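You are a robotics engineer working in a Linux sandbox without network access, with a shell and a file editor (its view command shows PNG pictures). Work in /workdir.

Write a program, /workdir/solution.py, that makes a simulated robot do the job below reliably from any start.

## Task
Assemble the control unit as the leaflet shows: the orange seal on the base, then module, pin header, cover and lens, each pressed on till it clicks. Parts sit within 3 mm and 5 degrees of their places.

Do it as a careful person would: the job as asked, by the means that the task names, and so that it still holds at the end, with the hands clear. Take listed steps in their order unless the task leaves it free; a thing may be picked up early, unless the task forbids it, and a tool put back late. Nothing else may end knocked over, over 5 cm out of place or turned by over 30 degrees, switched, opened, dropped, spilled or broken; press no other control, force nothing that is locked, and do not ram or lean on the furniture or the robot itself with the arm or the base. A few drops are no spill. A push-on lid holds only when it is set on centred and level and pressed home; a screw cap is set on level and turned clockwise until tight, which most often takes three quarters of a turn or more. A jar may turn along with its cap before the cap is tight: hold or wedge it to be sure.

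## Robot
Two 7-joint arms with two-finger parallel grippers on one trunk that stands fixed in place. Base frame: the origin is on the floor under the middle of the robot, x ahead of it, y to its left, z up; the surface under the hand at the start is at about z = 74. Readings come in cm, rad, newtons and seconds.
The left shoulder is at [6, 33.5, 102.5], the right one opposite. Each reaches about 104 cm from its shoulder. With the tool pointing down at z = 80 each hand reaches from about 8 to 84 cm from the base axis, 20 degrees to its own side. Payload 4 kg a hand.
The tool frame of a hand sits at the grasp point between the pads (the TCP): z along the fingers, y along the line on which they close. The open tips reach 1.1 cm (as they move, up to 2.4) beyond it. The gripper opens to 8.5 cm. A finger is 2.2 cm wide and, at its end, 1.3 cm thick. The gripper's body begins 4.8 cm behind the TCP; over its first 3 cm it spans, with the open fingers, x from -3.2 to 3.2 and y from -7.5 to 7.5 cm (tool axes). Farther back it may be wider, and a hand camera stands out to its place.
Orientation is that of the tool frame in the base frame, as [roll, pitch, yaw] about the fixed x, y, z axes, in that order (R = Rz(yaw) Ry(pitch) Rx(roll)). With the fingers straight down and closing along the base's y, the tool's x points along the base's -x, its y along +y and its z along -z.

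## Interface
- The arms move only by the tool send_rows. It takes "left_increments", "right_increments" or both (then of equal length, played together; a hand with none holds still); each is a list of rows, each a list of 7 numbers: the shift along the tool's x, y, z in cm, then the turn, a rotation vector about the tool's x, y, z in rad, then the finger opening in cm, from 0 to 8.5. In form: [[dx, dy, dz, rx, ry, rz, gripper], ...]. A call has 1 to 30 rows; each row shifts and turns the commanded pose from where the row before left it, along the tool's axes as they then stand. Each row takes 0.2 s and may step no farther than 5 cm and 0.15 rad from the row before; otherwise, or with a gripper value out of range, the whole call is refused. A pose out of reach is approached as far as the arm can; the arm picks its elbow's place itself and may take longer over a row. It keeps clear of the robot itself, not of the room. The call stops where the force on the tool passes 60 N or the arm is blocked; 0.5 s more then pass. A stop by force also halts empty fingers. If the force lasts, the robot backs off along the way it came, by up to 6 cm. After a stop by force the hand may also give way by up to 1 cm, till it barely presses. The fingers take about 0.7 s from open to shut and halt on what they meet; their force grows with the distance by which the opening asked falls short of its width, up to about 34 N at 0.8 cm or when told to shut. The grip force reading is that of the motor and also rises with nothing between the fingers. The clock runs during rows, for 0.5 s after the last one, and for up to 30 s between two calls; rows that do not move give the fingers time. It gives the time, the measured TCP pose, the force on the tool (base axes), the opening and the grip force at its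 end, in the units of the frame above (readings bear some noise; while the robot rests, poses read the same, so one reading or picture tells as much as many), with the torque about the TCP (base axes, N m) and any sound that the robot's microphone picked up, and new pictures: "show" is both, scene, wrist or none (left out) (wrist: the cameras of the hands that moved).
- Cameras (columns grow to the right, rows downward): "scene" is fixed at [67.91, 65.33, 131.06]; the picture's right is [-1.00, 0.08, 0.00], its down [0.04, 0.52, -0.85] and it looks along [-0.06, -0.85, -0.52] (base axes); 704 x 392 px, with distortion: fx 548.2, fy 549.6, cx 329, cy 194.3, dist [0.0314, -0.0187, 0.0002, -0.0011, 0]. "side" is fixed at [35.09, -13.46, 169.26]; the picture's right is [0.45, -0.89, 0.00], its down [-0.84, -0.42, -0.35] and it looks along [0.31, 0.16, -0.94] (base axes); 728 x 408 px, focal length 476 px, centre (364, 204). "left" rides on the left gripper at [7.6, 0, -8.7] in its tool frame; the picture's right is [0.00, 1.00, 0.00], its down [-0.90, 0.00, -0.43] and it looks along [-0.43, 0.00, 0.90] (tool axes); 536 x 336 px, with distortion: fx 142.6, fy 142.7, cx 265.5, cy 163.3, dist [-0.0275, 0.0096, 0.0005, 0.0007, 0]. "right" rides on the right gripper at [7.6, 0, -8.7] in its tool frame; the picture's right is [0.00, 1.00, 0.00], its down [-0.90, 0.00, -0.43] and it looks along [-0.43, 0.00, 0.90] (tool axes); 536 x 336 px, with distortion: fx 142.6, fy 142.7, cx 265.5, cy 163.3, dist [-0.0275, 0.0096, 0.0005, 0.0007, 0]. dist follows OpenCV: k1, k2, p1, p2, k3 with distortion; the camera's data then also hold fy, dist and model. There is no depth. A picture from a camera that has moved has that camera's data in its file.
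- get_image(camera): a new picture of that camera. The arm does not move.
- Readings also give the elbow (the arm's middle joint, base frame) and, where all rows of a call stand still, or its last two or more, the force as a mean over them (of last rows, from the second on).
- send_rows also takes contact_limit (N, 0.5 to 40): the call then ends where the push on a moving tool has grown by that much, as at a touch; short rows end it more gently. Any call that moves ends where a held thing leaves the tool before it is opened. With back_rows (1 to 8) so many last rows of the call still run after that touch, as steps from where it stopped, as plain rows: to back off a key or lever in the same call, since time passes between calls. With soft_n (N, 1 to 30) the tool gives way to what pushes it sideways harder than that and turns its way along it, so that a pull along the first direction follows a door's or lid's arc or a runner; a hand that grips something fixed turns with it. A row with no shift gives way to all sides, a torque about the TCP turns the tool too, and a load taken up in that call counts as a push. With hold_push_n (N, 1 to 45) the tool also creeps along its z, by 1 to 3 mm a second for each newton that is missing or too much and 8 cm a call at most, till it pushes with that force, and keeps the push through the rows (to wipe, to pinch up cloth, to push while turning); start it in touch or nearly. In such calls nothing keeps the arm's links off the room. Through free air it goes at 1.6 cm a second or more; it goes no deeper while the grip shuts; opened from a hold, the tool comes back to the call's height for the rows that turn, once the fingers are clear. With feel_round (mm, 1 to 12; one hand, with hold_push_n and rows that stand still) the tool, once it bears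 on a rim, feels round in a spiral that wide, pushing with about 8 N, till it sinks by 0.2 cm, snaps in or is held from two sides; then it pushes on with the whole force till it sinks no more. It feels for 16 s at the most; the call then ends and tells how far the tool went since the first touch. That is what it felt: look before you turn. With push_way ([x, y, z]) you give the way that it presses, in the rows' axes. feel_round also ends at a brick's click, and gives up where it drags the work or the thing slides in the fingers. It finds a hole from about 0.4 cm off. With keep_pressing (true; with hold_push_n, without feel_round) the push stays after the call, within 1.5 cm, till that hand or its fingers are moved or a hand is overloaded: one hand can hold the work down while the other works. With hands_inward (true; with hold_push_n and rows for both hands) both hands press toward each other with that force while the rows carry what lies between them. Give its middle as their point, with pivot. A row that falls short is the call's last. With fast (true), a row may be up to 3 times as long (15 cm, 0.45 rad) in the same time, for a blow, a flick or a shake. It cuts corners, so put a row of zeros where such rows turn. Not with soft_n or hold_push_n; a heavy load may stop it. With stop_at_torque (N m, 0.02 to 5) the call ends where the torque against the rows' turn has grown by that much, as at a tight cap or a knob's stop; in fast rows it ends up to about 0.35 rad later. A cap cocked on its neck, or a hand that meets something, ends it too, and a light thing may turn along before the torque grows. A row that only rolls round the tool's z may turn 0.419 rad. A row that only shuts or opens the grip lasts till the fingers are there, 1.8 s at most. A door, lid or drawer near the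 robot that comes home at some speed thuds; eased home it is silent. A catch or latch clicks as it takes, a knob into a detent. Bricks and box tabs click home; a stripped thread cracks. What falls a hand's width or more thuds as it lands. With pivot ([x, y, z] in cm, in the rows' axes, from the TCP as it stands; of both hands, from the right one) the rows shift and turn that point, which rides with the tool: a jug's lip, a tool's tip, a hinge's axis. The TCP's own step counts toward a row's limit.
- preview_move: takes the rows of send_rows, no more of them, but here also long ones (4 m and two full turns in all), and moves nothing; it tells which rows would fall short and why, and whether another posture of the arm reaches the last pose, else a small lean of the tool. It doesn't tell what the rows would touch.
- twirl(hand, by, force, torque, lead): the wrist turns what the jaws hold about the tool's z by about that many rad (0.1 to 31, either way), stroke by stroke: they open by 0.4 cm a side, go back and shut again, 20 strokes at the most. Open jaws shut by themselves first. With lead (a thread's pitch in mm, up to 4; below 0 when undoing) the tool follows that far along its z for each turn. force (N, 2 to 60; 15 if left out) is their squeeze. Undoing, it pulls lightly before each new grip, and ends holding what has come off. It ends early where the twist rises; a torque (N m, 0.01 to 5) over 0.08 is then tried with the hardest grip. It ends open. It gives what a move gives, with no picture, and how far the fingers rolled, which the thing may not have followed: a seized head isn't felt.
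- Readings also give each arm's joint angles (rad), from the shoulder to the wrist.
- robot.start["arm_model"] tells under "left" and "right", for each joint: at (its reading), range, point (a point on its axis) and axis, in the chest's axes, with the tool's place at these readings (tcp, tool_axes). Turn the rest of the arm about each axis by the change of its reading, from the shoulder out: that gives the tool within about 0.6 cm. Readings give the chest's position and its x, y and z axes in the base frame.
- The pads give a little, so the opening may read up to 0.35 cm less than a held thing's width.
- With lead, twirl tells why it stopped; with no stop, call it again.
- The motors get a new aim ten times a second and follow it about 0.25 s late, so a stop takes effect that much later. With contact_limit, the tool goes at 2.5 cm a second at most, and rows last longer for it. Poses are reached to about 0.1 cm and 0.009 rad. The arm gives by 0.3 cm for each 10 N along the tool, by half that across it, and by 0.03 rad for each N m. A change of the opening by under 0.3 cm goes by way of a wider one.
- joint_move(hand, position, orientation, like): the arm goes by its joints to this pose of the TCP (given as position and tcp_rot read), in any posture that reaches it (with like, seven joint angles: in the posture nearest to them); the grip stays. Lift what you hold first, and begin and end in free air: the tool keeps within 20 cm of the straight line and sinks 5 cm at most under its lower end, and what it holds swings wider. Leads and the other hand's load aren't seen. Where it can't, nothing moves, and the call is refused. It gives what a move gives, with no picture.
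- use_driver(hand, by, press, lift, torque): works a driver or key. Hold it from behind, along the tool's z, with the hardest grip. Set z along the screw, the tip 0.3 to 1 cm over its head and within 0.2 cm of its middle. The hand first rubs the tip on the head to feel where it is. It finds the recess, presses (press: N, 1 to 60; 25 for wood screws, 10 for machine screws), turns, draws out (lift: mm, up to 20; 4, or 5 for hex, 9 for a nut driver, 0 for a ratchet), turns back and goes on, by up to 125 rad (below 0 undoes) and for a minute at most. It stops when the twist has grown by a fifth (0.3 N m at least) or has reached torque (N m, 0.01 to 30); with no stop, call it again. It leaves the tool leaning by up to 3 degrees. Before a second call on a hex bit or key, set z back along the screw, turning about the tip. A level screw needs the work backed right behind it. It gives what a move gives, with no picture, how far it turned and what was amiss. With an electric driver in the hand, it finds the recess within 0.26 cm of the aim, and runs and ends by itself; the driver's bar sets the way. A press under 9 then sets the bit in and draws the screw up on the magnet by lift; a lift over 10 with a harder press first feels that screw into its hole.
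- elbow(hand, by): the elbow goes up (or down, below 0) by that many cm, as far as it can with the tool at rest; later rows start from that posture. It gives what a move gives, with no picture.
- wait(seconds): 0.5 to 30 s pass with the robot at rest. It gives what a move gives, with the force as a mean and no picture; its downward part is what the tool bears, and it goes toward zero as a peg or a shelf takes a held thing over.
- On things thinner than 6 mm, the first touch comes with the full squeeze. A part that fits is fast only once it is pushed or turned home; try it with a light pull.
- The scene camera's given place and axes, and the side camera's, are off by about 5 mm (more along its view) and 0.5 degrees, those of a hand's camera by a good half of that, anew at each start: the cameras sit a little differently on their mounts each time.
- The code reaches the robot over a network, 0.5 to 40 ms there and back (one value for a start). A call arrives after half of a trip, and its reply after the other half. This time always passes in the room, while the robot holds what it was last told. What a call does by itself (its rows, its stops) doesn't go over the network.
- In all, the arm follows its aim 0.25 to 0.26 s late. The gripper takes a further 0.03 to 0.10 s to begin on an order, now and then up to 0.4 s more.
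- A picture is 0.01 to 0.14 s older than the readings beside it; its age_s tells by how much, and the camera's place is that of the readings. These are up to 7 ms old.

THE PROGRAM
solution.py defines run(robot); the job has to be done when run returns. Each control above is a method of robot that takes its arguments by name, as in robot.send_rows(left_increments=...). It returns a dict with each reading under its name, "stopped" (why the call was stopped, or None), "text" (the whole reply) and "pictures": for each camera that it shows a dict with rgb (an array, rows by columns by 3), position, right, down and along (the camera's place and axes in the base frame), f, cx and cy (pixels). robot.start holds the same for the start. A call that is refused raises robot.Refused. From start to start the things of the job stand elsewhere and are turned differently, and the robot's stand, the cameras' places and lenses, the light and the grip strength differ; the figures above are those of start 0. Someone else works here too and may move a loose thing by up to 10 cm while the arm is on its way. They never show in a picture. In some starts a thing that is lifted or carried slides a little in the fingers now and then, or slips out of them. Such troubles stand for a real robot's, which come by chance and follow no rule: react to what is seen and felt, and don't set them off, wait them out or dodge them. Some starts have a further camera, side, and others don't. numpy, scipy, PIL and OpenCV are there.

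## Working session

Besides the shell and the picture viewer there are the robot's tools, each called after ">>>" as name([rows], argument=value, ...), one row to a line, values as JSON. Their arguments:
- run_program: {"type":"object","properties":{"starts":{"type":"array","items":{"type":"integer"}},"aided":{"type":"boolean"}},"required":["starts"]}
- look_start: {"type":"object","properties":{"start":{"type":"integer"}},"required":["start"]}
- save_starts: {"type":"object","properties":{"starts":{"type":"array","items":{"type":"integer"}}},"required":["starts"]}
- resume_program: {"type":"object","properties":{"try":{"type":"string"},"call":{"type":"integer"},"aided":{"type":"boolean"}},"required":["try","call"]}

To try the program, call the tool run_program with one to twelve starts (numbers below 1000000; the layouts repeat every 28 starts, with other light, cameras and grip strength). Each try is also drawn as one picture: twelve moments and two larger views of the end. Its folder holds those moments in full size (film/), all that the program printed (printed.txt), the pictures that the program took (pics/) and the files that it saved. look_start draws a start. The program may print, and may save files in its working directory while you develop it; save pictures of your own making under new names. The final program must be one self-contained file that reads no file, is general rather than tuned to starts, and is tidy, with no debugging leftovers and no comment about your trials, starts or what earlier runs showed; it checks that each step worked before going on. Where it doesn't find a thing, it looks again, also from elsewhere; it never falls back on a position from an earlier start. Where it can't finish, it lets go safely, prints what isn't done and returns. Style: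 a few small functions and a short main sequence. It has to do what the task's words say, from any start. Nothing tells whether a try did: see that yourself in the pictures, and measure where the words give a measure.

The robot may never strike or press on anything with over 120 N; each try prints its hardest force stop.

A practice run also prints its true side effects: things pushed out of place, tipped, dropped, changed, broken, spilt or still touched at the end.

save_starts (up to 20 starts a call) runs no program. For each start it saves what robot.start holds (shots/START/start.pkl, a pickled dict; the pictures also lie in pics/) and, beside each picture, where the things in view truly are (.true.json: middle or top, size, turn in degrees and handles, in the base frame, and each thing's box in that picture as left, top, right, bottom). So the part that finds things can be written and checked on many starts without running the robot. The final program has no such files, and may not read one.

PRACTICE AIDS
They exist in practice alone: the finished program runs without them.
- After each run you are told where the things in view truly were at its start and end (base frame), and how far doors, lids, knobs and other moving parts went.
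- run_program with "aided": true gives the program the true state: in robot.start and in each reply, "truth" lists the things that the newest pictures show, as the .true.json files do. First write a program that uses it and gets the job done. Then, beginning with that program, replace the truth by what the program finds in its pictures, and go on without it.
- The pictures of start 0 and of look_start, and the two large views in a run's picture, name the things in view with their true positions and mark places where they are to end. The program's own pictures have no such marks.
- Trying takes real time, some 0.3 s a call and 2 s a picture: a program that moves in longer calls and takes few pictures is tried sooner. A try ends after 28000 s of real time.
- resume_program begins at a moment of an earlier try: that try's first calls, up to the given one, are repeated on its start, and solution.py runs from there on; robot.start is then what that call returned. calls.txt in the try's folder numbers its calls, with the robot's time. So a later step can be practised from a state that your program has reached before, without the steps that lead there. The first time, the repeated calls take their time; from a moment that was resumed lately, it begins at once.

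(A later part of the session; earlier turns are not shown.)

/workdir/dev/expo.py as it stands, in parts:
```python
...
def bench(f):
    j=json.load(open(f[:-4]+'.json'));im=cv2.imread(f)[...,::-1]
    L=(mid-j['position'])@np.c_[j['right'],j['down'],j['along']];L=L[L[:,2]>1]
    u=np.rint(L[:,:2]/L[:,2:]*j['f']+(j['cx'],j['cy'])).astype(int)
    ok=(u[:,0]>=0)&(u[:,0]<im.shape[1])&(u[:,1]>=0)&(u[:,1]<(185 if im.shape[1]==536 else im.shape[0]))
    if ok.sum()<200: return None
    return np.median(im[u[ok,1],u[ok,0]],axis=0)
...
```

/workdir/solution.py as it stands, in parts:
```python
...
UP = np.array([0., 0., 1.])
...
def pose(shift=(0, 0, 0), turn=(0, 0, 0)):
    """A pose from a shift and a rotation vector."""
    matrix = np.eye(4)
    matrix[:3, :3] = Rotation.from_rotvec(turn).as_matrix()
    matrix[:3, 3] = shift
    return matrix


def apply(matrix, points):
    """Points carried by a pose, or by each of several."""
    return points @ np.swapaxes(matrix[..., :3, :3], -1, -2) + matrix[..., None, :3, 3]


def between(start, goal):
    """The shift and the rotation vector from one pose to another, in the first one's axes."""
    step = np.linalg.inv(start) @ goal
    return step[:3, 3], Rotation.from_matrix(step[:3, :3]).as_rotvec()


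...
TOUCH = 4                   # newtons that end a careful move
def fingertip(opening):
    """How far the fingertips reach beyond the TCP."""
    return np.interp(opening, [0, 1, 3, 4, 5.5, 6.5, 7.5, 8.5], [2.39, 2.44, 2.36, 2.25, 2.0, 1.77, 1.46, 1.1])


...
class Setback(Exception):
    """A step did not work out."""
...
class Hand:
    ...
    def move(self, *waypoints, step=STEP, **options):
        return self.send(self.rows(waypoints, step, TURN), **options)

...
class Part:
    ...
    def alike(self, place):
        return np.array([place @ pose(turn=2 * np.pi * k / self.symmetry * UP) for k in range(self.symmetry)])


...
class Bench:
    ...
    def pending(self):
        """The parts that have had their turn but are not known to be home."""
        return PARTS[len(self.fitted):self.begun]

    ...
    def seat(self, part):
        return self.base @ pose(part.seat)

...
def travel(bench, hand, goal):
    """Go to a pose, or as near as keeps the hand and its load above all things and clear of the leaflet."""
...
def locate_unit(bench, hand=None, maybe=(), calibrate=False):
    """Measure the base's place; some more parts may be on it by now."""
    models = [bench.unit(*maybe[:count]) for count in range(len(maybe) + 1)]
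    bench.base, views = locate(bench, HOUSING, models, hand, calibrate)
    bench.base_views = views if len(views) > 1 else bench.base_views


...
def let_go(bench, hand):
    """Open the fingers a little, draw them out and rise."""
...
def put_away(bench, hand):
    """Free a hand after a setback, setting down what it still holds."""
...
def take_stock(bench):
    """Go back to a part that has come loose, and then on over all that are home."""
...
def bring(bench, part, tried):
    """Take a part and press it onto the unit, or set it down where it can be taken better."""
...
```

View /workdir/runs/062_start7075/film.png

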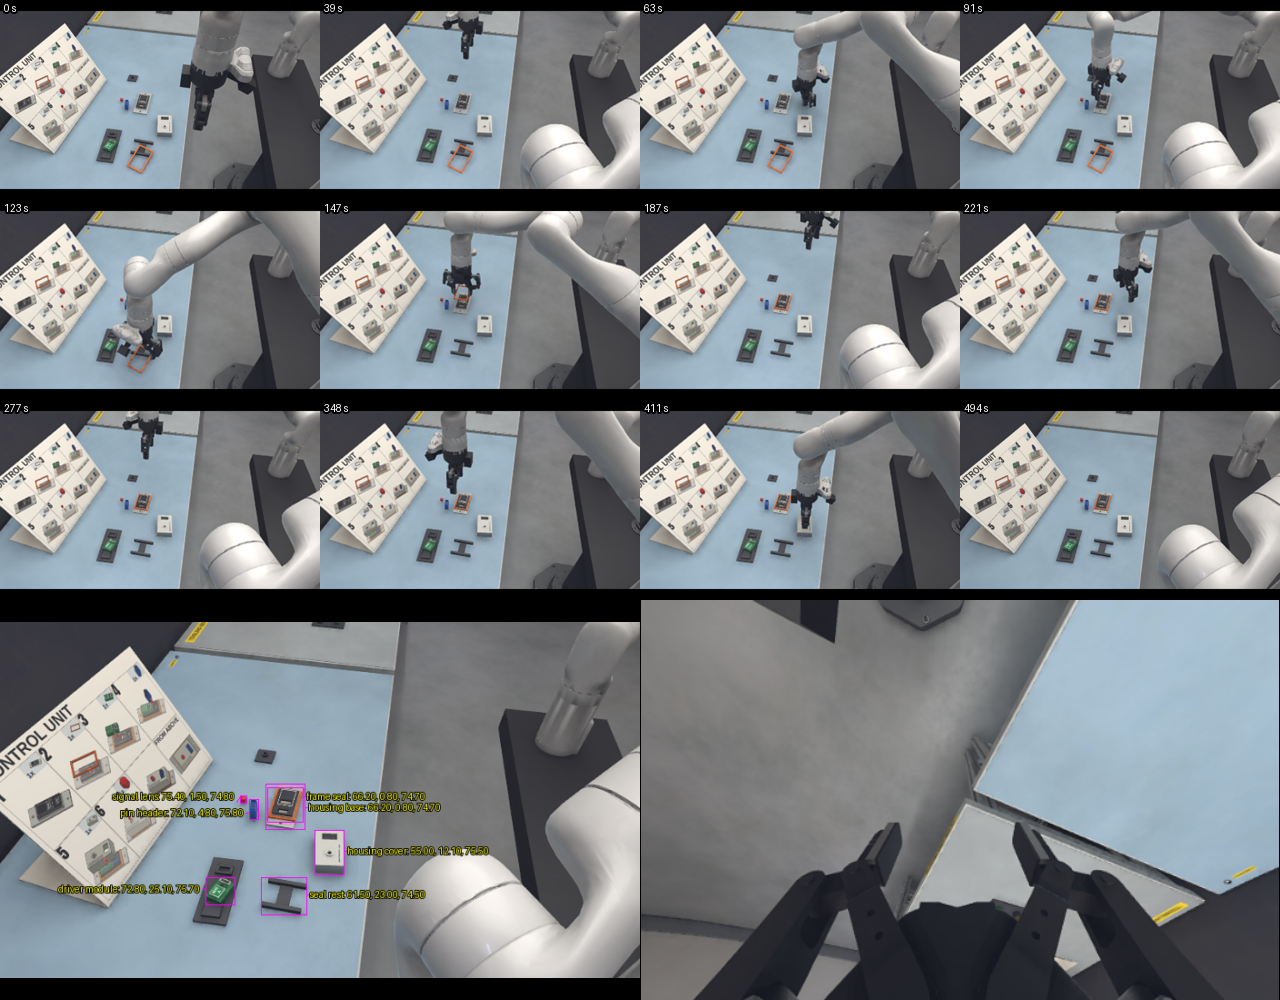

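```bash
cd /workdir && sed -n 76,90p runs/062_start7075/calls.txt; sed -n 76,90p runs/061_start7075/calls.txt; ls runs/062_start7075/pics | grep png | tr '\n' ' '; sed -n 372,672p solution.py
```

```text
76 143.9 s send_rows
77 144.6 s send_rows
78 144.6 s get_image
79 146.5 s send_rows
80 147.9 s send_rows
81 149.4 s send_rows
82 150.3 s send_rows
83 151.9 s send_rows
84 155.0 s send_rows
85 155.8 s send_rows
86 155.8 s get_image
87 156.5 s send_rows
88 156.6 s get_image
89 157.3 s send_rows
90 157.4 s get_image
76 142.4 s send_rows
77 143.2 s send_rows
78 143.2 s get_image
79 146.0 s send_rows
80 147.3 s send_rows
81 148.8 s send_rows
82 149.8 s send_rows
83 151.5 s send_rows
84 154.7 s send_rows
85 155.4 s send_rows
86 155.4 s get_image
87 159.4 s send_rows
88 160.2 s send_rows
89 160.2 s get_image
90 164.2 s send_rows
106_left.png 108_left.png 110_right.png 116_left.png 119_left.png 123_left.png 128_right.png 131_right.png 135_right.png 140_left.png 149_left.png 152_left.png 156_left.png 159_left.png 162_left.png 166_left.png 169_left.png 172_left.png 176_left.png 180_right.png 184_right.png 187_right.png 192_left.png 195_left.png 198_left.png 201_left.png 205_left.png 208_left.png 211_left.png 214_left.png 218_left.png 222_left.png 225_left.png 229_left.png 233_right.png 237_right.png 240_right.png 244_left.png 248_left.png 251_left.png 254_left.png 257_left.png 260_left.png 264_left.png 267_left.png 270_left.png 274_left.png 278_left.png 281_left.png 285_right.png 288_right.png 292_right.png 296_left.png 299_left.png 302_left.png 

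def blur(image, sigma):
    return cv2.GaussianBlur(image, (2 * int(2.5 * sigma + .5) + 1,) * 2, sigma)


def classify(rgb):
    """The colour class of each pixel of a balanced picture."""
    red, green, blue = np.moveaxis(blur(rgb, 0.6), -1, 0)
    total = red + green + blue + 1
    warmth, tint = (red - blue) / total, (green - (red + blue) / 2) / total
    return np.select([total < 90, tint > .035, (warmth > -.03) & (tint < -.28 * (warmth + .12) - .005), warmth > .02,
                      (warmth < -.17) & (tint < -.03), total < np.where(warmth < -.1, 190, 240), warmth < -.09],
                     [DARK, GREEN, RED, ORANGE, BLUE, DARK, BENCH], LIGHT)


class View:
    """A pinhole camera with, for each colour, how much each pixel speaks for it (1) or against it (-1)."""

    def __init__(self, given, lens, hand=None):
        self.given, self.lens, self.hand = given, lens, hand
        self.rgb = self.hidden = self.evidence = None

    @property
    def camera(self):
        return self.given @ self.hand.mount if self.hand else self.given

    def project(self, points):
        local = apply(np.linalg.inv(self.camera), points) @ self.lens.T
        return local[..., :2] / np.maximum(local[..., 2:], 1e-3)

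    def sample(self, image, points):
        """The image's values at points in space, NaN where these are out of sight."""
        column, row = np.moveaxis(np.clip(np.rint(self.project(points)), -1, 1e4).astype(int), -1, 0)
        inside = (column >= 0) & (column < image.shape[1]) & (row >= 0) & (row < image.shape[0])
        row, column = row * inside, column * inside
        values = image[row, column].astype(np.float32)
        values[~inside | self.hidden[row, column]] = np.nan
        return values


def behind_gripper(view):
    """The pixels whose rays meet the fingers, the gripper's body or what it holds."""
    camera = np.linalg.inv(view.hand.tool) @ view.camera
    rows, columns = np.indices(view.rgb.shape[:2])
    rays = np.dstack([columns, rows, np.ones_like(rows)]) @ (camera[:3, :3] @ np.linalg.inv(view.lens)).T
    _, y, z = np.moveaxis(camera[:3, 3] + rays * ((1.2 - camera[0, 3]) / np.minimum(rays[..., :1], -1e-6)), -1, 0)
    return (z < -4.3) | ((z < 1.6) & (np.abs(y) > 2.9)) if view.hand.grip == WIDE else z < 5


def hand_view(hand):
    """A picture from the hand's camera, undistorted and balanced by the bench's colour."""
    hand.stay()
    picture = hand.robot.get_image(camera=hand.side)["pictures"][hand.side]
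    given = pose(picture["position"])
    given[:3, :3] = np.c_[picture["right"], picture["down"], picture["along"]]
    lens = np.array([[picture["f"], 0, picture["cx"]], [0, picture.get("fy", picture["f"]), picture["cy"]], [0, 0, 1]])
    view = View(given, lens, hand)
    view.rgb = np.float32(cv2.undistort(picture["rgb"], lens, np.array(picture.get("dist", np.zeros(5)))))
    view.hidden = behind_gripper(view) | (view.rgb.max(axis=2) == 0)
    middle = np.mgrid[52:78:1., -40:40:1., BENCH_HEIGHT:BENCH_HEIGHT + 1].reshape(3, -1).T
    samples = view.sample(view.rgb, middle)
    if np.isfinite(samples[:, 0]).sum() > 300:
        hand.balance = COLOURS[BENCH] / np.nanmedian(samples, axis=0)
    view.rgb *= hand.balance
    view.classes = classify(view.rgb)
    view.evidence = np.float32([np.where(view.classes == colour, 1, -1) for colour in range(len(COLOURS))])
    return view


CELL = 0.25                 # of the map of the bench
GRID = np.moveaxis(np.mgrid[30:100:CELL, -60:60:CELL, 0:1], 0, -1)[:, :, 0]


def top_view(views, height):
    """The views merged into one from far above, true for things at this height."""
    layers = np.array([view.sample(view.classes, GRID + height * UP) for view in views])
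    seen = np.maximum(np.isfinite(layers).sum(axis=0), 1)
    top = View(tool_pose(GRID[0, 0] + (height + 1e4) * UP, np.pi / 2), np.diag([1e4 / CELL, 1e4 / CELL, 1]))
    top.evidence = np.float32([2 * (layers == colour).sum(axis=0) / seen - 1 for colour in range(len(COLOURS))])
    return top


def cells(points):
    """The index of the grid cells under these points."""
    index = np.clip((points[..., :2] - GRID[0, 0, :2]) / CELL, 0, np.subtract(GRID.shape[:2], 1)).astype(int)
    return index[..., 0], index[..., 1]


def distance_to(mask):
    return ndimage.distance_transform_edt(~mask) * CELL


def beyond_bench(bare):
    """Where the bench ends or the leaflet stands: the wide areas in which no bare bench was seen."""
    size = int(12 / CELL)
    return ndimage.maximum_filter(ndimage.uniform_filter(np.float32(bare), size) < .04, size + 2)


class Patch:
    """The piece of a view round a part, in which the part's model is drawn and compared."""

    def __init__(self, view, model, place, margin):
        self.view, self.model = view, model
        pixels = view.project(apply(place, corners(model)))
        size = np.array(view.evidence.shape[:0:-1])
        self.low = np.clip(pixels.min(axis=0) - margin, 0, size - 8).astype(int)
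        high = np.clip(pixels.max(axis=0) + margin, self.low + 8, size).astype(int)
        self.box = np.s_[self.low[1]:high[1], self.low[0]:high[0]]
        self.shape = tuple(high - self.low)[::-1]
        self.colours = np.array([face[0] for face in model])
        contours = [contour for face in model for contour in face[3]]
        self.points = np.concatenate(contours)
        self.cuts = np.cumsum([len(contour) for contour in contours])[:-1]
        firsts = np.array([face[3][0][:3] for face in model])
        self.origins, self.normals = firsts[:, 0], np.cross(firsts[:, 1] - firsts[:, 0], firsts[:, 2] - firsts[:, 1])

    def draw(self, place, fine):
        """The numbers of the faces in sight, and how much of each pixel each of them covers."""
        eye = (np.linalg.inv(place) @ self.view.camera)[:3, 3]
        pixels = (self.view.project(apply(place, self.points)) - self.low + .5) * fine - .5
        outlines = iter(np.split(np.rint(np.clip(pixels, -1e4, 1e4) * 16).astype(np.int32), self.cuts))
        polygons = [[next(outlines) for _ in face[3]] for face in self.model]
        facing = np.flatnonzero(np.sum((eye - self.origins) * self.normals, axis=1) > 0)
        image = np.zeros(np.multiply(self.shape, fine), np.uint8)
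        for i in sorted(facing, key=lambda i: min(eye[2] - self.model[i][1], self.model[i][2] - eye[2])):
            cv2.fillPoly(image, polygons[i], int(i + 1), shift=4)
        faces = np.union1d(np.flatnonzero(cv2.calcHist([image], [0], None, [255], [1, 256])), facing[:1])
        masks = (cv2.compare(image, int(i + 1), cv2.CMP_EQ) for i in faces)
        cover = [cv2.resize(mask, self.shape[::-1], interpolation=cv2.INTER_AREA) for mask in masks]
        return faces, np.float32(cover) / 255

    def layers(self, place):
        """How much of each pixel each of the model's colours covers, and the main colour."""
        faces, cover = self.draw(place, 2)
        layers = {colour: cover[self.colours[faces] == colour].sum(axis=0) for colour in set(self.colours[faces])}
        return layers, max(layers, key=lambda colour: layers[colour].sum())

    def colouring(self, place):
        """The share of the model on which the picture shows the right colour."""
        layers, _ = self.layers(place)
        right = sum(layer[self.view.classes[self.box] == colour].sum() for colour, layer in layers.items())
        return right / max(np.sum(list(layers.values())), 1)

    def agreement(self, place, shifts):
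        """How well the picture's colours agree with the model's at each shift."""
        wanted, main = self.layers(place)
        inside = sum(wanted.values())
        wanted[main] -= .3 * (cv2.dilate(inside, np.ones((7, 7))) - inside)
        centre = apply(place, self.points).mean(axis=0)
        moves = self.view.project(centre + shifts) - self.view.project(centre[None])
        moves = np.rint(moves).clip(-500, 500).astype(int)
        first, size = moves.min(axis=0), np.ptp(moves, axis=0) + self.shape[::-1]
        crop = np.c_[np.eye(2), -self.low - first]
        total = sum(cv2.matchTemplate(cv2.warpAffine(self.view.evidence[colour], crop, size), template, cv2.TM_CCORR)
                    for colour, template in wanted.items())
        return total[moves[:, 1] - first[1], moves[:, 0] - first[0]]

    def background(self, alpha, colour):
        """The picture with the part, and all that has its colour, filled in from around."""
        rgb = self.view.rgb[self.box]
        own = cv2.dilate(np.uint8(self.view.classes[self.box] == colour), np.ones((3, 3)))
        known = np.float32((cv2.dilate(alpha, np.ones((3, 3))) < .1) & (own == 0))[..., None]
        filled = COLOURS[BENCH]
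        for sigma in (8, 3, 1.2):
            filled = (blur(rgb * known, sigma) + .02 * filled) / (blur(known, sigma)[..., None] + .02)
        return np.where(known > 0, rgb, filled)

    def flow(self, place, faces, cover):
        """How each pixel's column and row change with each small shift and turn of the part."""
        camera = np.linalg.inv(place) @ self.view.camera
        eye, lens = camera[:3, 3], self.view.lens @ camera[:3, :3].T
        rows, columns = np.mgrid[self.box]
        rays = np.float32(np.dstack([columns, rows, np.ones_like(rows)]) @ np.linalg.inv(lens).T)
        depth = 1e-4 * np.linalg.norm(eye)
        for i, share in zip(faces, cover):
            extent = (self.model[i][3][0] - eye) @ lens[2]
            plane = (self.origins[i] - eye) @ self.normals[i] / np.minimum(rays @ self.normals[i], -1e-9)
            depth = depth + share * np.clip(plane, extent.min(), extent.max())
        depth = (depth / (cover.sum(axis=0) + 1e-4))[..., None]
        shifts = [(lens[axis] - pixels[..., None] * lens[2]) / depth for axis, pixels in enumerate((columns, rows))]
        points = eye + rays * depth
        return np.float32([np.moveaxis(np.dstack([shift, np.cross(points, shift)]), -1, 0) for shift in shifts])

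    def equations(self, place, sigma):
        """The normal equations for a small step of the part, and the mismatch with and without the part.

        Each face takes the colour that the picture shows there; only detail of about the blur's size counts.
        """
        def band(image):
            return (blur(image, sigma) - blur(image, 2 + 2 * sigma)).reshape(-1, *image.shape[2:])

        faces, cover = self.draw(place, FINE)
        cover = np.array([blur(face, SOFT) for face in cover])
        rgb, alpha, palette = self.view.rgb[self.box], cover.sum(axis=0), COLOURS[self.colours[faces]]
        background = self.background(alpha, self.colours[faces[cover.sum(axis=(1, 2)).argmax()]])
        soft = blur(background, SOFT)
        design = np.array([band(face) for face in cover])
        solver = np.float32(np.linalg.inv(design @ design.T + TRUST * sigma ** 3 * np.eye(len(faces)))) @ design
        rest = band(rgb - soft * (1 - alpha[..., None]))
        palette = palette + solver @ (rest - design.T @ palette)
        error, layer = rest - design.T @ palette, np.tensordot(cover, palette, (0, 0))
        edges = [np.gradient(layer, axis=axis) - soft * np.gradient(alpha, axis=axis)[..., None] for axis in (1, 0)]
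        across, down = self.flow(place, faces, cover)[..., None]
        slopes = np.array([band(change) for change in -across * edges[0] - down * edges[1]])
        slopes -= design.T @ (solver @ slopes)
        size, bare = (np.sum(values ** 2, axis=1) / OUTLIER ** 2 for values in (error, band(rgb - soft)))
        weighted = (slopes / (1 + size)[:, None]).reshape(6, -1) / 30 ** 2
        mismatch = [np.log1p(size).sum(), np.log1p(bare).sum()]
        return weighted @ slopes.reshape(6, -1).T, weighted @ error.ravel(), mismatch


def adjoint(matrix):
    """Carries a small step (shift, turn) from the axes of a pose into those of its parent."""
    rotation = matrix[:3, :3]
    return np.block([[rotation, np.cross(matrix[:3, 3], rotation.T).T], [np.zeros((3, 3)), rotation]])


@dataclass
class Belief:
    """Where a model is expected, and the doubt about that as shifts and turns about its middle."""
    model: list
    place: np.ndarray
    doubt: tuple


def refine(belief, views, place, blurs, calibrate=False):
    """Move a model till it matches the views. Gives its place, and each view's mismatch with and without it.

    With calibrate, the mount of the camera that took the views is corrected as well.
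    """
    hand, frame, inverse = views[0].hand, pose(middle_of(belief.model, belief.place)), np.linalg.inv
    prior = np.diag(1 / np.square(np.r_[belief.doubt, MOUNT_DOUBT * (1 if calibrate else 1e-4)]))
    patches = [Patch(view, belief.model, place, 12) for view in views]
    for sigma in blurs:
        mount = hand.mount if calibrate else np.eye(4)
        strayed = between(frame, place @ inverse(belief.place) @ frame) + between(np.eye(4), mount)
        matrix, vector, mismatch = prior, -prior @ np.concatenate(strayed), []
        for patch in patches:
            square, pull, cost = patch.equations(place, sigma)
            chain = np.c_[adjoint(inverse(place) @ frame), -adjoint(inverse(place) @ patch.view.camera)]
            matrix, vector, mismatch = matrix + chain.T @ square @ chain, vector + chain.T @ pull, mismatch + [cost]
        step = np.linalg.solve(matrix, vector)
        place = frame @ pose(step[:3], step[3:6]) @ inverse(frame) @ place
        if calibrate:
            hand.mount = hand.mount @ pose(step[6:9], step[9:])
    return place, np.array(mismatch)


def best_fit(beliefs, views, calibrate=False):
    """Of several beliefs, the one that explains most. Gives its place and the share explained in each view."""
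    fits = []
    for belief in beliefs:
        place, mismatch = refine(belief, views, belief.place, (3, 2, 2, 1.3))
        colours = sum(Patch(view, belief.model, place, 4).agreement(place, np.zeros((1, 3)))[0] for view in views)
        fits.append((np.diff(mismatch).sum() + colours, place, belief))
    _, place, belief = max(fits, key=lambda fit: fit[0])
    if calibrate:
        place, _ = refine(belief, views, belief.place, (4, 4, 3, 3, 2, 1.3), calibrate)
    place, mismatch = refine(belief, views, place, (1, 1, 1), calibrate)
    coloured = np.mean([Patch(view, belief.model, place, 4).colouring(place) for view in views]) > .5
    return place, coloured * (1 - mismatch[:, 0] / np.maximum(mismatch[:, 1], 1))


def search(model, views, places, shifts):
    """Each place at the shift where the colours agree best, the best first."""
    found = []
    for place in places:
        scores = sum(Patch(view, model, place, 4).agreement(place, shifts) for view in views)
        found.append((scores.max(), pose(shifts[scores.argmax()]) @ place))
    return [place for _, place in sorted(found, key=lambda entry: -entry[0])]


def middle_of(model, place):
    points = corners(model)
    return apply(place, (points.min(axis=0) + points.max(axis=0))[None] / 2)[0]


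def turned(model, place, turn):
    """A place turned about the model's middle."""
    middle = middle_of(model, place)
    return pose(middle, turn) @ pose(-middle) @ place


def resting(model, point, turn, headings=np.radians(np.arange(0, 360, 15))):
    """Poses of a model that lies on a point after a turn, one for each heading."""
    lying = pose(turn=turn)
    foot = np.r_[middle_of(model, lying)[:2], apply(lying, corners(model))[:, 2].min()]
    return [pose(point, heading * UP) @ pose(-foot) @ lying for heading in headings]


# ---------------------------------------------------------------- finding things

CLEAR = 5.5                 # height above the bench at which hands and parts travel
SLIDE = .8                  # how far a part may have slid down the fingers
ENOUGH = .3                 # share of a picture's detail that a model must explain
WASHED_OUT = 235            # the bench's brightness in a picture from which light things merge with it
MIDDLE = (58, 0)            # of what both arms reach
SURVEY = ((57, 18, -2.9), (66, 10, 0), (62, 9, 1.4))    # x, y and heading of the left hand; the right one mirrors them
NEARBY = np.mgrid[-3:3.01:.15, -3:3.01:.15, 0:3.6:.5].reshape(3, -1).T      # shifts at which a model is tried
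CLOSE = np.mgrid[-.6:.61:.1, -.6:.61:.1, -.6:.61:.2].reshape(3, -1).T
```

```bash
cd /workdir && cp solution.py old/tidy7.py && cat old/tidy7.py - > solution.py <<'E'


_insert, _staged = insert, []


def insert(bench, hand):
    if _staged:
        tips = np.array([(x, y * 2.9, fingertip(5.8)) for x in (-1.1, 1.1) for y in (-1, 1)])
        plan = hand.task
        print("STAGE regrasp: width", plan.grip.width, "seal in base", (np.linalg.inv(bench.base) @ plan.place)[:3, 3].round(2),
              "lowest tip", apply(np.linalg.inv(bench.base) @ plan.place @ plan.pick, tips)[:, 2].min().round(2))
        return _insert(bench, hand)
    _staged.append(1)
    locate_unit(bench, hand)
    plan = hand.task
    plan.goal = min(plan.part.alike(bench.seat(plan.part)), key=lambda seat: np.linalg.norm(between(seat, plan.goal)[1]))
    off = (3.6, -3.6, 4.4, -4.4, 3.0, -3.0)[int(abs(bench.base[1, 3]) * 100) % 6]
    goal = pose(bench.base[:3, 0] * off + 1.5 * UP) @ plan.goal @ plan.hold
    travel(bench, hand, goal)
    hand.move(goal, step=.5, contact_limit=TOUCH)
    let_go(bench, hand)
    raise Setback(f"STAGED drop at {off}")


def assemble(bench):
    tried = []
    for _ in range(6):
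        bench.begun = 1
        try:
            bring(bench, bench.pending[0], tried)
        except Setback as setback:
            print(f"Trying again: {setback}.")
            for hand in bench.hands:
                put_away(bench, hand)
        take_stock(bench)
        if bench.fitted:
            return
E
python3 -m py_compile solution.py
```

```text
(no output)
```

>>> run_program(starts=[7075,7062,7066,7067,7068,7070,7077,7079])

```text
start 7075: the program ran to its end; ended at 273 s after 158 calls; force stops 0; side effects: none; picture: runs/063_start7075/film.png
truly, at the start (base frame, cm): housing base middle [66.2, 0.8, 74.7], turned 90.0 degrees; frame seal middle [61.0, 27.6, 75.0], turned -107.0 degrees; driver module middle [72.8, 25.1, 75.7], turned -105.0 degrees; pin header middle [72.1, 4.8, 75.8], turned -172.0 degrees; housing cover middle [55.0, 12.1, 75.5], turned -81.0 degrees; signal lens middle [75.4, 1.5, 74.8], turned -115.0 degrees; seal rest middle [61.5, 23.0, 74.5], turned -90.0 degrees; header stand middle [73.4, 24.0, 74.6], turned -87.0 degrees; lens stand middle [74.5, -14.0, 74.6], turned -90.0 degrees
truly, at the end (base frame, cm): housing base middle [66.0, 0.9, 74.7], turned 90.0 degrees; frame seal middle [66.0, 0.9, 74.7], turned -90.0 degrees; driver module middle [72.8, 25.1, 75.7], turned -105.0 degrees; pin header middle [72.1, 4.8, 75.8], turned -172.0 degrees; housing cover middle [55.0, 12.1, 75.5], turned -81.0 degrees; signal lens middle [75.4, 1.5, 74.8], turned -115.0 degrees; seal rest middle [61.5, 23.0, 74.5], turned -90.0 degrees
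Trying again: STAGED drop at -4.4.
STAGE regrasp: width 5.8 seal in base [-4.34  0.12  0.83] lowest tip 0.66
Not fitted: module, header, cover, lens.

start 7062: the program ran to its end; ended at 295 s after 178 calls; force stops 0; side effects: none; picture: runs/063_start7062/film.png
truly, at the start (base frame, cm): housing base middle [57.9, -5.2, 74.7], turned 177.0 degrees; frame seal middle [58.7, 23.6, 74.2], turned 163.0 degrees; driver module middle [49.3, 11.3, 74.8], turned 91.0 degrees; pin header middle [67.7, -13.2, 75.8], turned -87.0 degrees; housing cover middle [75.3, -4.2, 75.5], turned -133.0 degrees; signal lens middle [54.0, -16.3, 74.8], turned -62.0 degrees; seal rest middle [56.5, 13.0, 74.5], turned -90.0 degrees; header stand middle [68.5, 14.0, 74.6], turned -90.0 degrees; lens stand middle [69.5, -24.0, 74.6], turned -90.0 degrees
truly, at the end (base frame, cm): housing base middle [57.9, -5.0, 74.7], turned 178.0 degrees; frame seal middle [57.9, -5.0, 74.7], turned -3.0 degrees; driver module middle [49.3, 11.3, 74.8], turned 91.0 degrees; pin header middle [67.7, -13.2, 75.8], turned -87.0 degrees; housing cover middle [75.3, -4.2, 75.5], turned -133.0 degrees; signal lens middle [54.0, -16.3, 74.8], turned -62.0 degrees
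Trying again: STAGED drop at -3.0.
STAGE regrasp: width 5.8 seal in base [-2.89 -0.02  0.95] lowest tip 0.78
Not fitted: module, header, cover, lens.

start 7066: the program ran to its end; ended at 241 s after 158 calls; force stops 0; side effects: none; picture: runs/063_start7066/film.png
truly, at the start (base frame, cm): housing base middle [66.5, -1.0, 74.7], turned 166.0 degrees; frame seal middle [53.0, -8.9, 74.2], turned -48.0 degrees; driver module middle [61.7, 28.5, 74.8], turned -174.0 degrees; pin header middle [58.9, 21.3, 75.8], turned 171.0 degrees; housing cover middle [55.8, -24.2, 75.5], turned 168.0 degrees; signal lens middle [61.8, -35.7, 74.8], turned 137.0 degrees; seal rest middle [56.5, 13.0, 74.5], turned -90.0 degrees; lens stand middle [69.5, -24.0, 74.6], turned -90.0 degrees; header stand middle [68.5, 14.0, 74.6], turned -90.0 degrees
truly, at the end (base frame, cm): housing base middle [66.4, -1.0, 74.7], turned 165.0 degrees; frame seal middle [66.5, -1.0, 74.7], turned -15.0 degrees; driver module middle [61.7, 28.5, 74.8], turned -174.0 degrees; pin header middle [58.9, 21.3, 75.8], turned 171.0 degrees; housing cover middle [55.8, -24.2, 75.5], turned 168.0 degrees; signal lens middle [61.8, -35.7, 74.8], turned 137.0 degrees
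Trying again: STAGED drop at -4.4.
STAGE regrasp: width 5.8 seal in base [-4.4   0.05  0.77] lowest tip 0.72
Not fitted: module, header, cover, lens.

start 7067: the program ran to its end; ended at 405 s after 260 calls; force stops 0; side effects: none; picture: runs/063_start7067/film.png
truly, at the start (base frame, cm): housing base middle [61.0, 3.6, 74.7], turned -174.0 degrees; frame seal middle [47.7, 7.1, 74.2], turned 118.0 degrees; driver module middle [46.8, 29.6, 74.8], turned -44.0 degrees; pin header middle [69.2, 39.6, 75.8], turned -53.0 degrees; housing cover middle [59.3, -7.0, 75.5], turned 95.0 degrees; signal lens middle [64.1, 15.5, 74.8], turned -63.0 degrees; lens stand middle [69.5, -9.0, 74.6], turned -90.0 degrees; seal rest middle [56.5, 28.0, 74.5], turned -90.0 degrees; header stand middle [68.5, 29.0, 74.6], turned -90.0 degrees; control unit leaflet middle [88.5, 13.0, 87.3], turned -84.0 degrees
truly, at the end (base frame, cm): housing base middle [60.9, 3.7, 74.7], turned -174.0 degrees; frame seal middle [60.9, 3.7, 74.7], turned 7.0 degrees; driver module middle [46.8, 29.6, 74.8], turned -44.0 degrees; pin header middle [69.2, 39.6, 75.8], turned -53.0 degrees; housing cover middle [59.3, -7.0, 75.5], turned 95.0 degrees; signal lens middle [64.1, 15.5, 74.8], turned -63.0 degrees; seal rest middle [56.5, 28.0, 74.5], turned -90.0 degrees; brass stem middle [68.5, -80.5, 77.3], turned -90.0 degrees; header stand middle [68.5, 29.0, 74.6], turned -90.0 degrees; brass stem middle [68.5, -85.5, 77.3], turned -90.0 degrees; stem stand middle [65.5, -88.0, 74.9], turned -90.0 degrees
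Trying again: the fingers missed the seal.
Trying again: the seal has slipped out of the fingers.
STAGE regrasp: width 5.8 seal in base [4.48 0.01 0.8 ] lowest tip 0.66
Trying again: the seal has slipped out of the fingers.
STAGE regrasp: width 5.8 seal in base [-4.14  0.41  1.17] lowest tip 0.56
Not fitted: module, header, cover, lens.

start 7068: the program ran to its end; ended at 245 s after 152 calls; force stops 0; side effects: none; picture: runs/063_start7068/film.png
truly, at the start (base frame, cm): housing base middle [65.7, -7.7, 74.7], turned 5.0 degrees; frame seal middle [62.3, -17.2, 74.2], turned -157.0 degrees; driver module middle [72.1, 12.0, 75.4], turned 32.0 degrees; pin header middle [76.2, 0.1, 75.8], turned -173.0 degrees; housing cover middle [51.0, -2.4, 75.5], turned -140.0 degrees; signal lens middle [62.7, -34.9, 74.8], turned -161.0 degrees; seal rest middle [56.5, 8.0, 74.5], turned -90.0 degrees; header stand middle [68.9, 12.3, 74.6], turned -109.0 degrees; lens stand middle [69.5, -29.0, 74.6], turned -90.0 degrees
truly, at the end (base frame, cm): housing base middle [65.7, -7.7, 74.7], turned 5.0 degrees; frame seal middle [65.7, -7.7, 74.7], turned -175.0 degrees; driver module middle [72.1, 12.0, 75.4], turned 32.0 degrees; pin header middle [76.2, 0.1, 75.8], turned -173.0 degrees; housing cover middle [51.0, -2.4, 75.5], turned -140.0 degrees; signal lens middle [62.7, -34.9, 74.8], turned -161.0 degrees; lens stand middle [69.5, -29.0, 74.6], turned -90.0 degrees
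Trying again: STAGED drop at 3.6.
STAGE regrasp: width 5.8 seal in base [3.77 0.02 0.69] lowest tip 0.67
Not fitted: module, header, cover, lens.

start 7070: the program ran to its end; ended at 247 s after 155 calls; force stops 0; side effects: none; picture: runs/063_start7070/film.png
truly, at the start (base frame, cm): housing base middle [63.0, -12.4, 74.7], turned 151.0 degrees; frame seal middle [60.5, 22.9, 74.2], turned -171.0 degrees; driver module middle [74.3, -13.9, 74.8], turned -116.0 degrees; pin header middle [48.4, -0.1, 75.8], turned -25.0 degrees; housing cover middle [58.1, -32.2, 75.5], turned -143.0 degrees; signal lens middle [57.5, -25.1, 74.8], turned 19.0 degrees; seal rest middle [56.5, 13.0, 74.5], turned -90.0 degrees; lens stand middle [69.5, -24.0, 74.6], turned -90.0 degrees; header stand middle [68.5, 14.0, 74.6], turned -90.0 degrees
truly, at the end (base frame, cm): housing base middle [62.9, -12.5, 74.7], turned 152.0 degrees; frame seal middle [62.9, -12.5, 74.7], turned 152.0 degrees; driver module middle [74.3, -13.9, 74.8], turned -116.0 degrees; pin header middle [48.4, -0.1, 75.8], turned -25.0 degrees; housing cover middle [58.1, -32.2, 75.5], turned -143.0 degrees; signal lens middle [57.5, -25.1, 74.8], turned 19.0 degrees
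Trying again: STAGED drop at 3.6.
STAGE regrasp: width 5.8 seal in base [3.73 0.16 0.8 ] lowest tip 0.8
Not fitted: module, header, cover, lens.

start 7077: the program ran to its end; ended at 286 s after 169 calls; force stops 0; side effects: none; picture: runs/063_start7077/film.png
truly, at the start (base frame, cm): housing base middle [53.3, -9.3, 74.7], turned -107.0 degrees; frame seal middle [58.8, 5.5, 74.2], turned 145.0 degrees; driver module middle [78.4, -4.0, 74.8], turned -114.0 degrees; pin header middle [67.8, 30.3, 75.8], turned -161.0 degrees; housing cover middle [66.3, -15.6, 75.5], turned -100.0 degrees; signal lens middle [70.0, 2.2, 74.8], turned 82.0 degrees; seal rest middle [61.5, 18.0, 74.5], turned -90.0 degrees; header stand middle [73.5, 19.0, 74.6], turned -90.0 degrees; lens stand middle [74.5, -19.0, 74.6], turned -90.0 degrees
truly, at the end (base frame, cm): housing base middle [53.2, -9.3, 74.7], turned -107.0 degrees; frame seal middle [53.2, -9.3, 74.7], turned 73.0 degrees; driver module middle [78.4, -4.0, 74.8], turned -114.0 degrees; pin header middle [67.8, 30.3, 75.8], turned -161.0 degrees; housing cover middle [66.3, -15.6, 75.5], turned -100.0 degrees
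Trying again: the seal has slipped out of the fingers.
STAGE regrasp: width 5.8 seal in base [-11.6    2.78   0.  ] lowest tip 0.06
Not fitted: module, header, cover, lens.

start 7079: the program ran to its end; ended at 313 s after 181 calls; force stops 0; side effects: none; picture: runs/063_start7079/film.png
truly, at the start (base frame, cm): housing base middle [66.9, -15.5, 74.7], turned 80.0 degrees; frame seal middle [77.8, 36.2, 74.2], turned -172.0 degrees; driver module middle [58.5, 11.4, 74.8], turned -178.0 degrees; pin header middle [82.8, -0.2, 75.8], turned -152.0 degrees; housing cover middle [61.7, 2.6, 75.5], turned 32.0 degrees; signal lens middle [75.4, -22.5, 74.8], turned 12.0 degrees; seal rest middle [66.5, 23.0, 74.5], turned -90.0 degrees; header stand middle [78.5, 24.0, 74.6], turned -90.0 degrees; lens stand middle [79.5, -14.0, 74.6], turned -90.0 degrees
truly, at the end (base frame, cm): housing base middle [66.7, -15.5, 74.7], turned 80.0 degrees; frame seal middle [66.7, -15.5, 74.7], turned 80.0 degrees; driver module middle [58.5, 11.4, 74.8], turned -178.0 degrees; pin header middle [82.8, -0.2, 75.8], turned -152.0 degrees; housing cover middle [61.7, 2.6, 75.5], turned 32.0 degrees; signal lens middle [75.4, -22.5, 74.8], turned 12.0 degrees; seal rest middle [66.5, 23.0, 74.5], turned -90.0 degrees
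Trying again: STAGED drop at -3.6.
STAGE regrasp: width 5.8 seal in base [-3.6   0.14  1.01] lowest tip 0.78
Not fitted: module, header, cover, lens.
```

```bash
cd /workdir && cp old/tidy7.py solution.py && grep -c "STAGE\|DEV" solution.py; tail -5 solution.py
```

```text
0
        put_away(bench, hand)
        with suppress(Setback):
            travel(bench, hand, hand.home)
    missing = [part.name for part in PARTS[len(bench.fitted):]]
    print(f"Not fitted: {', '.join(missing)}." if missing else "The control unit is assembled.")
```

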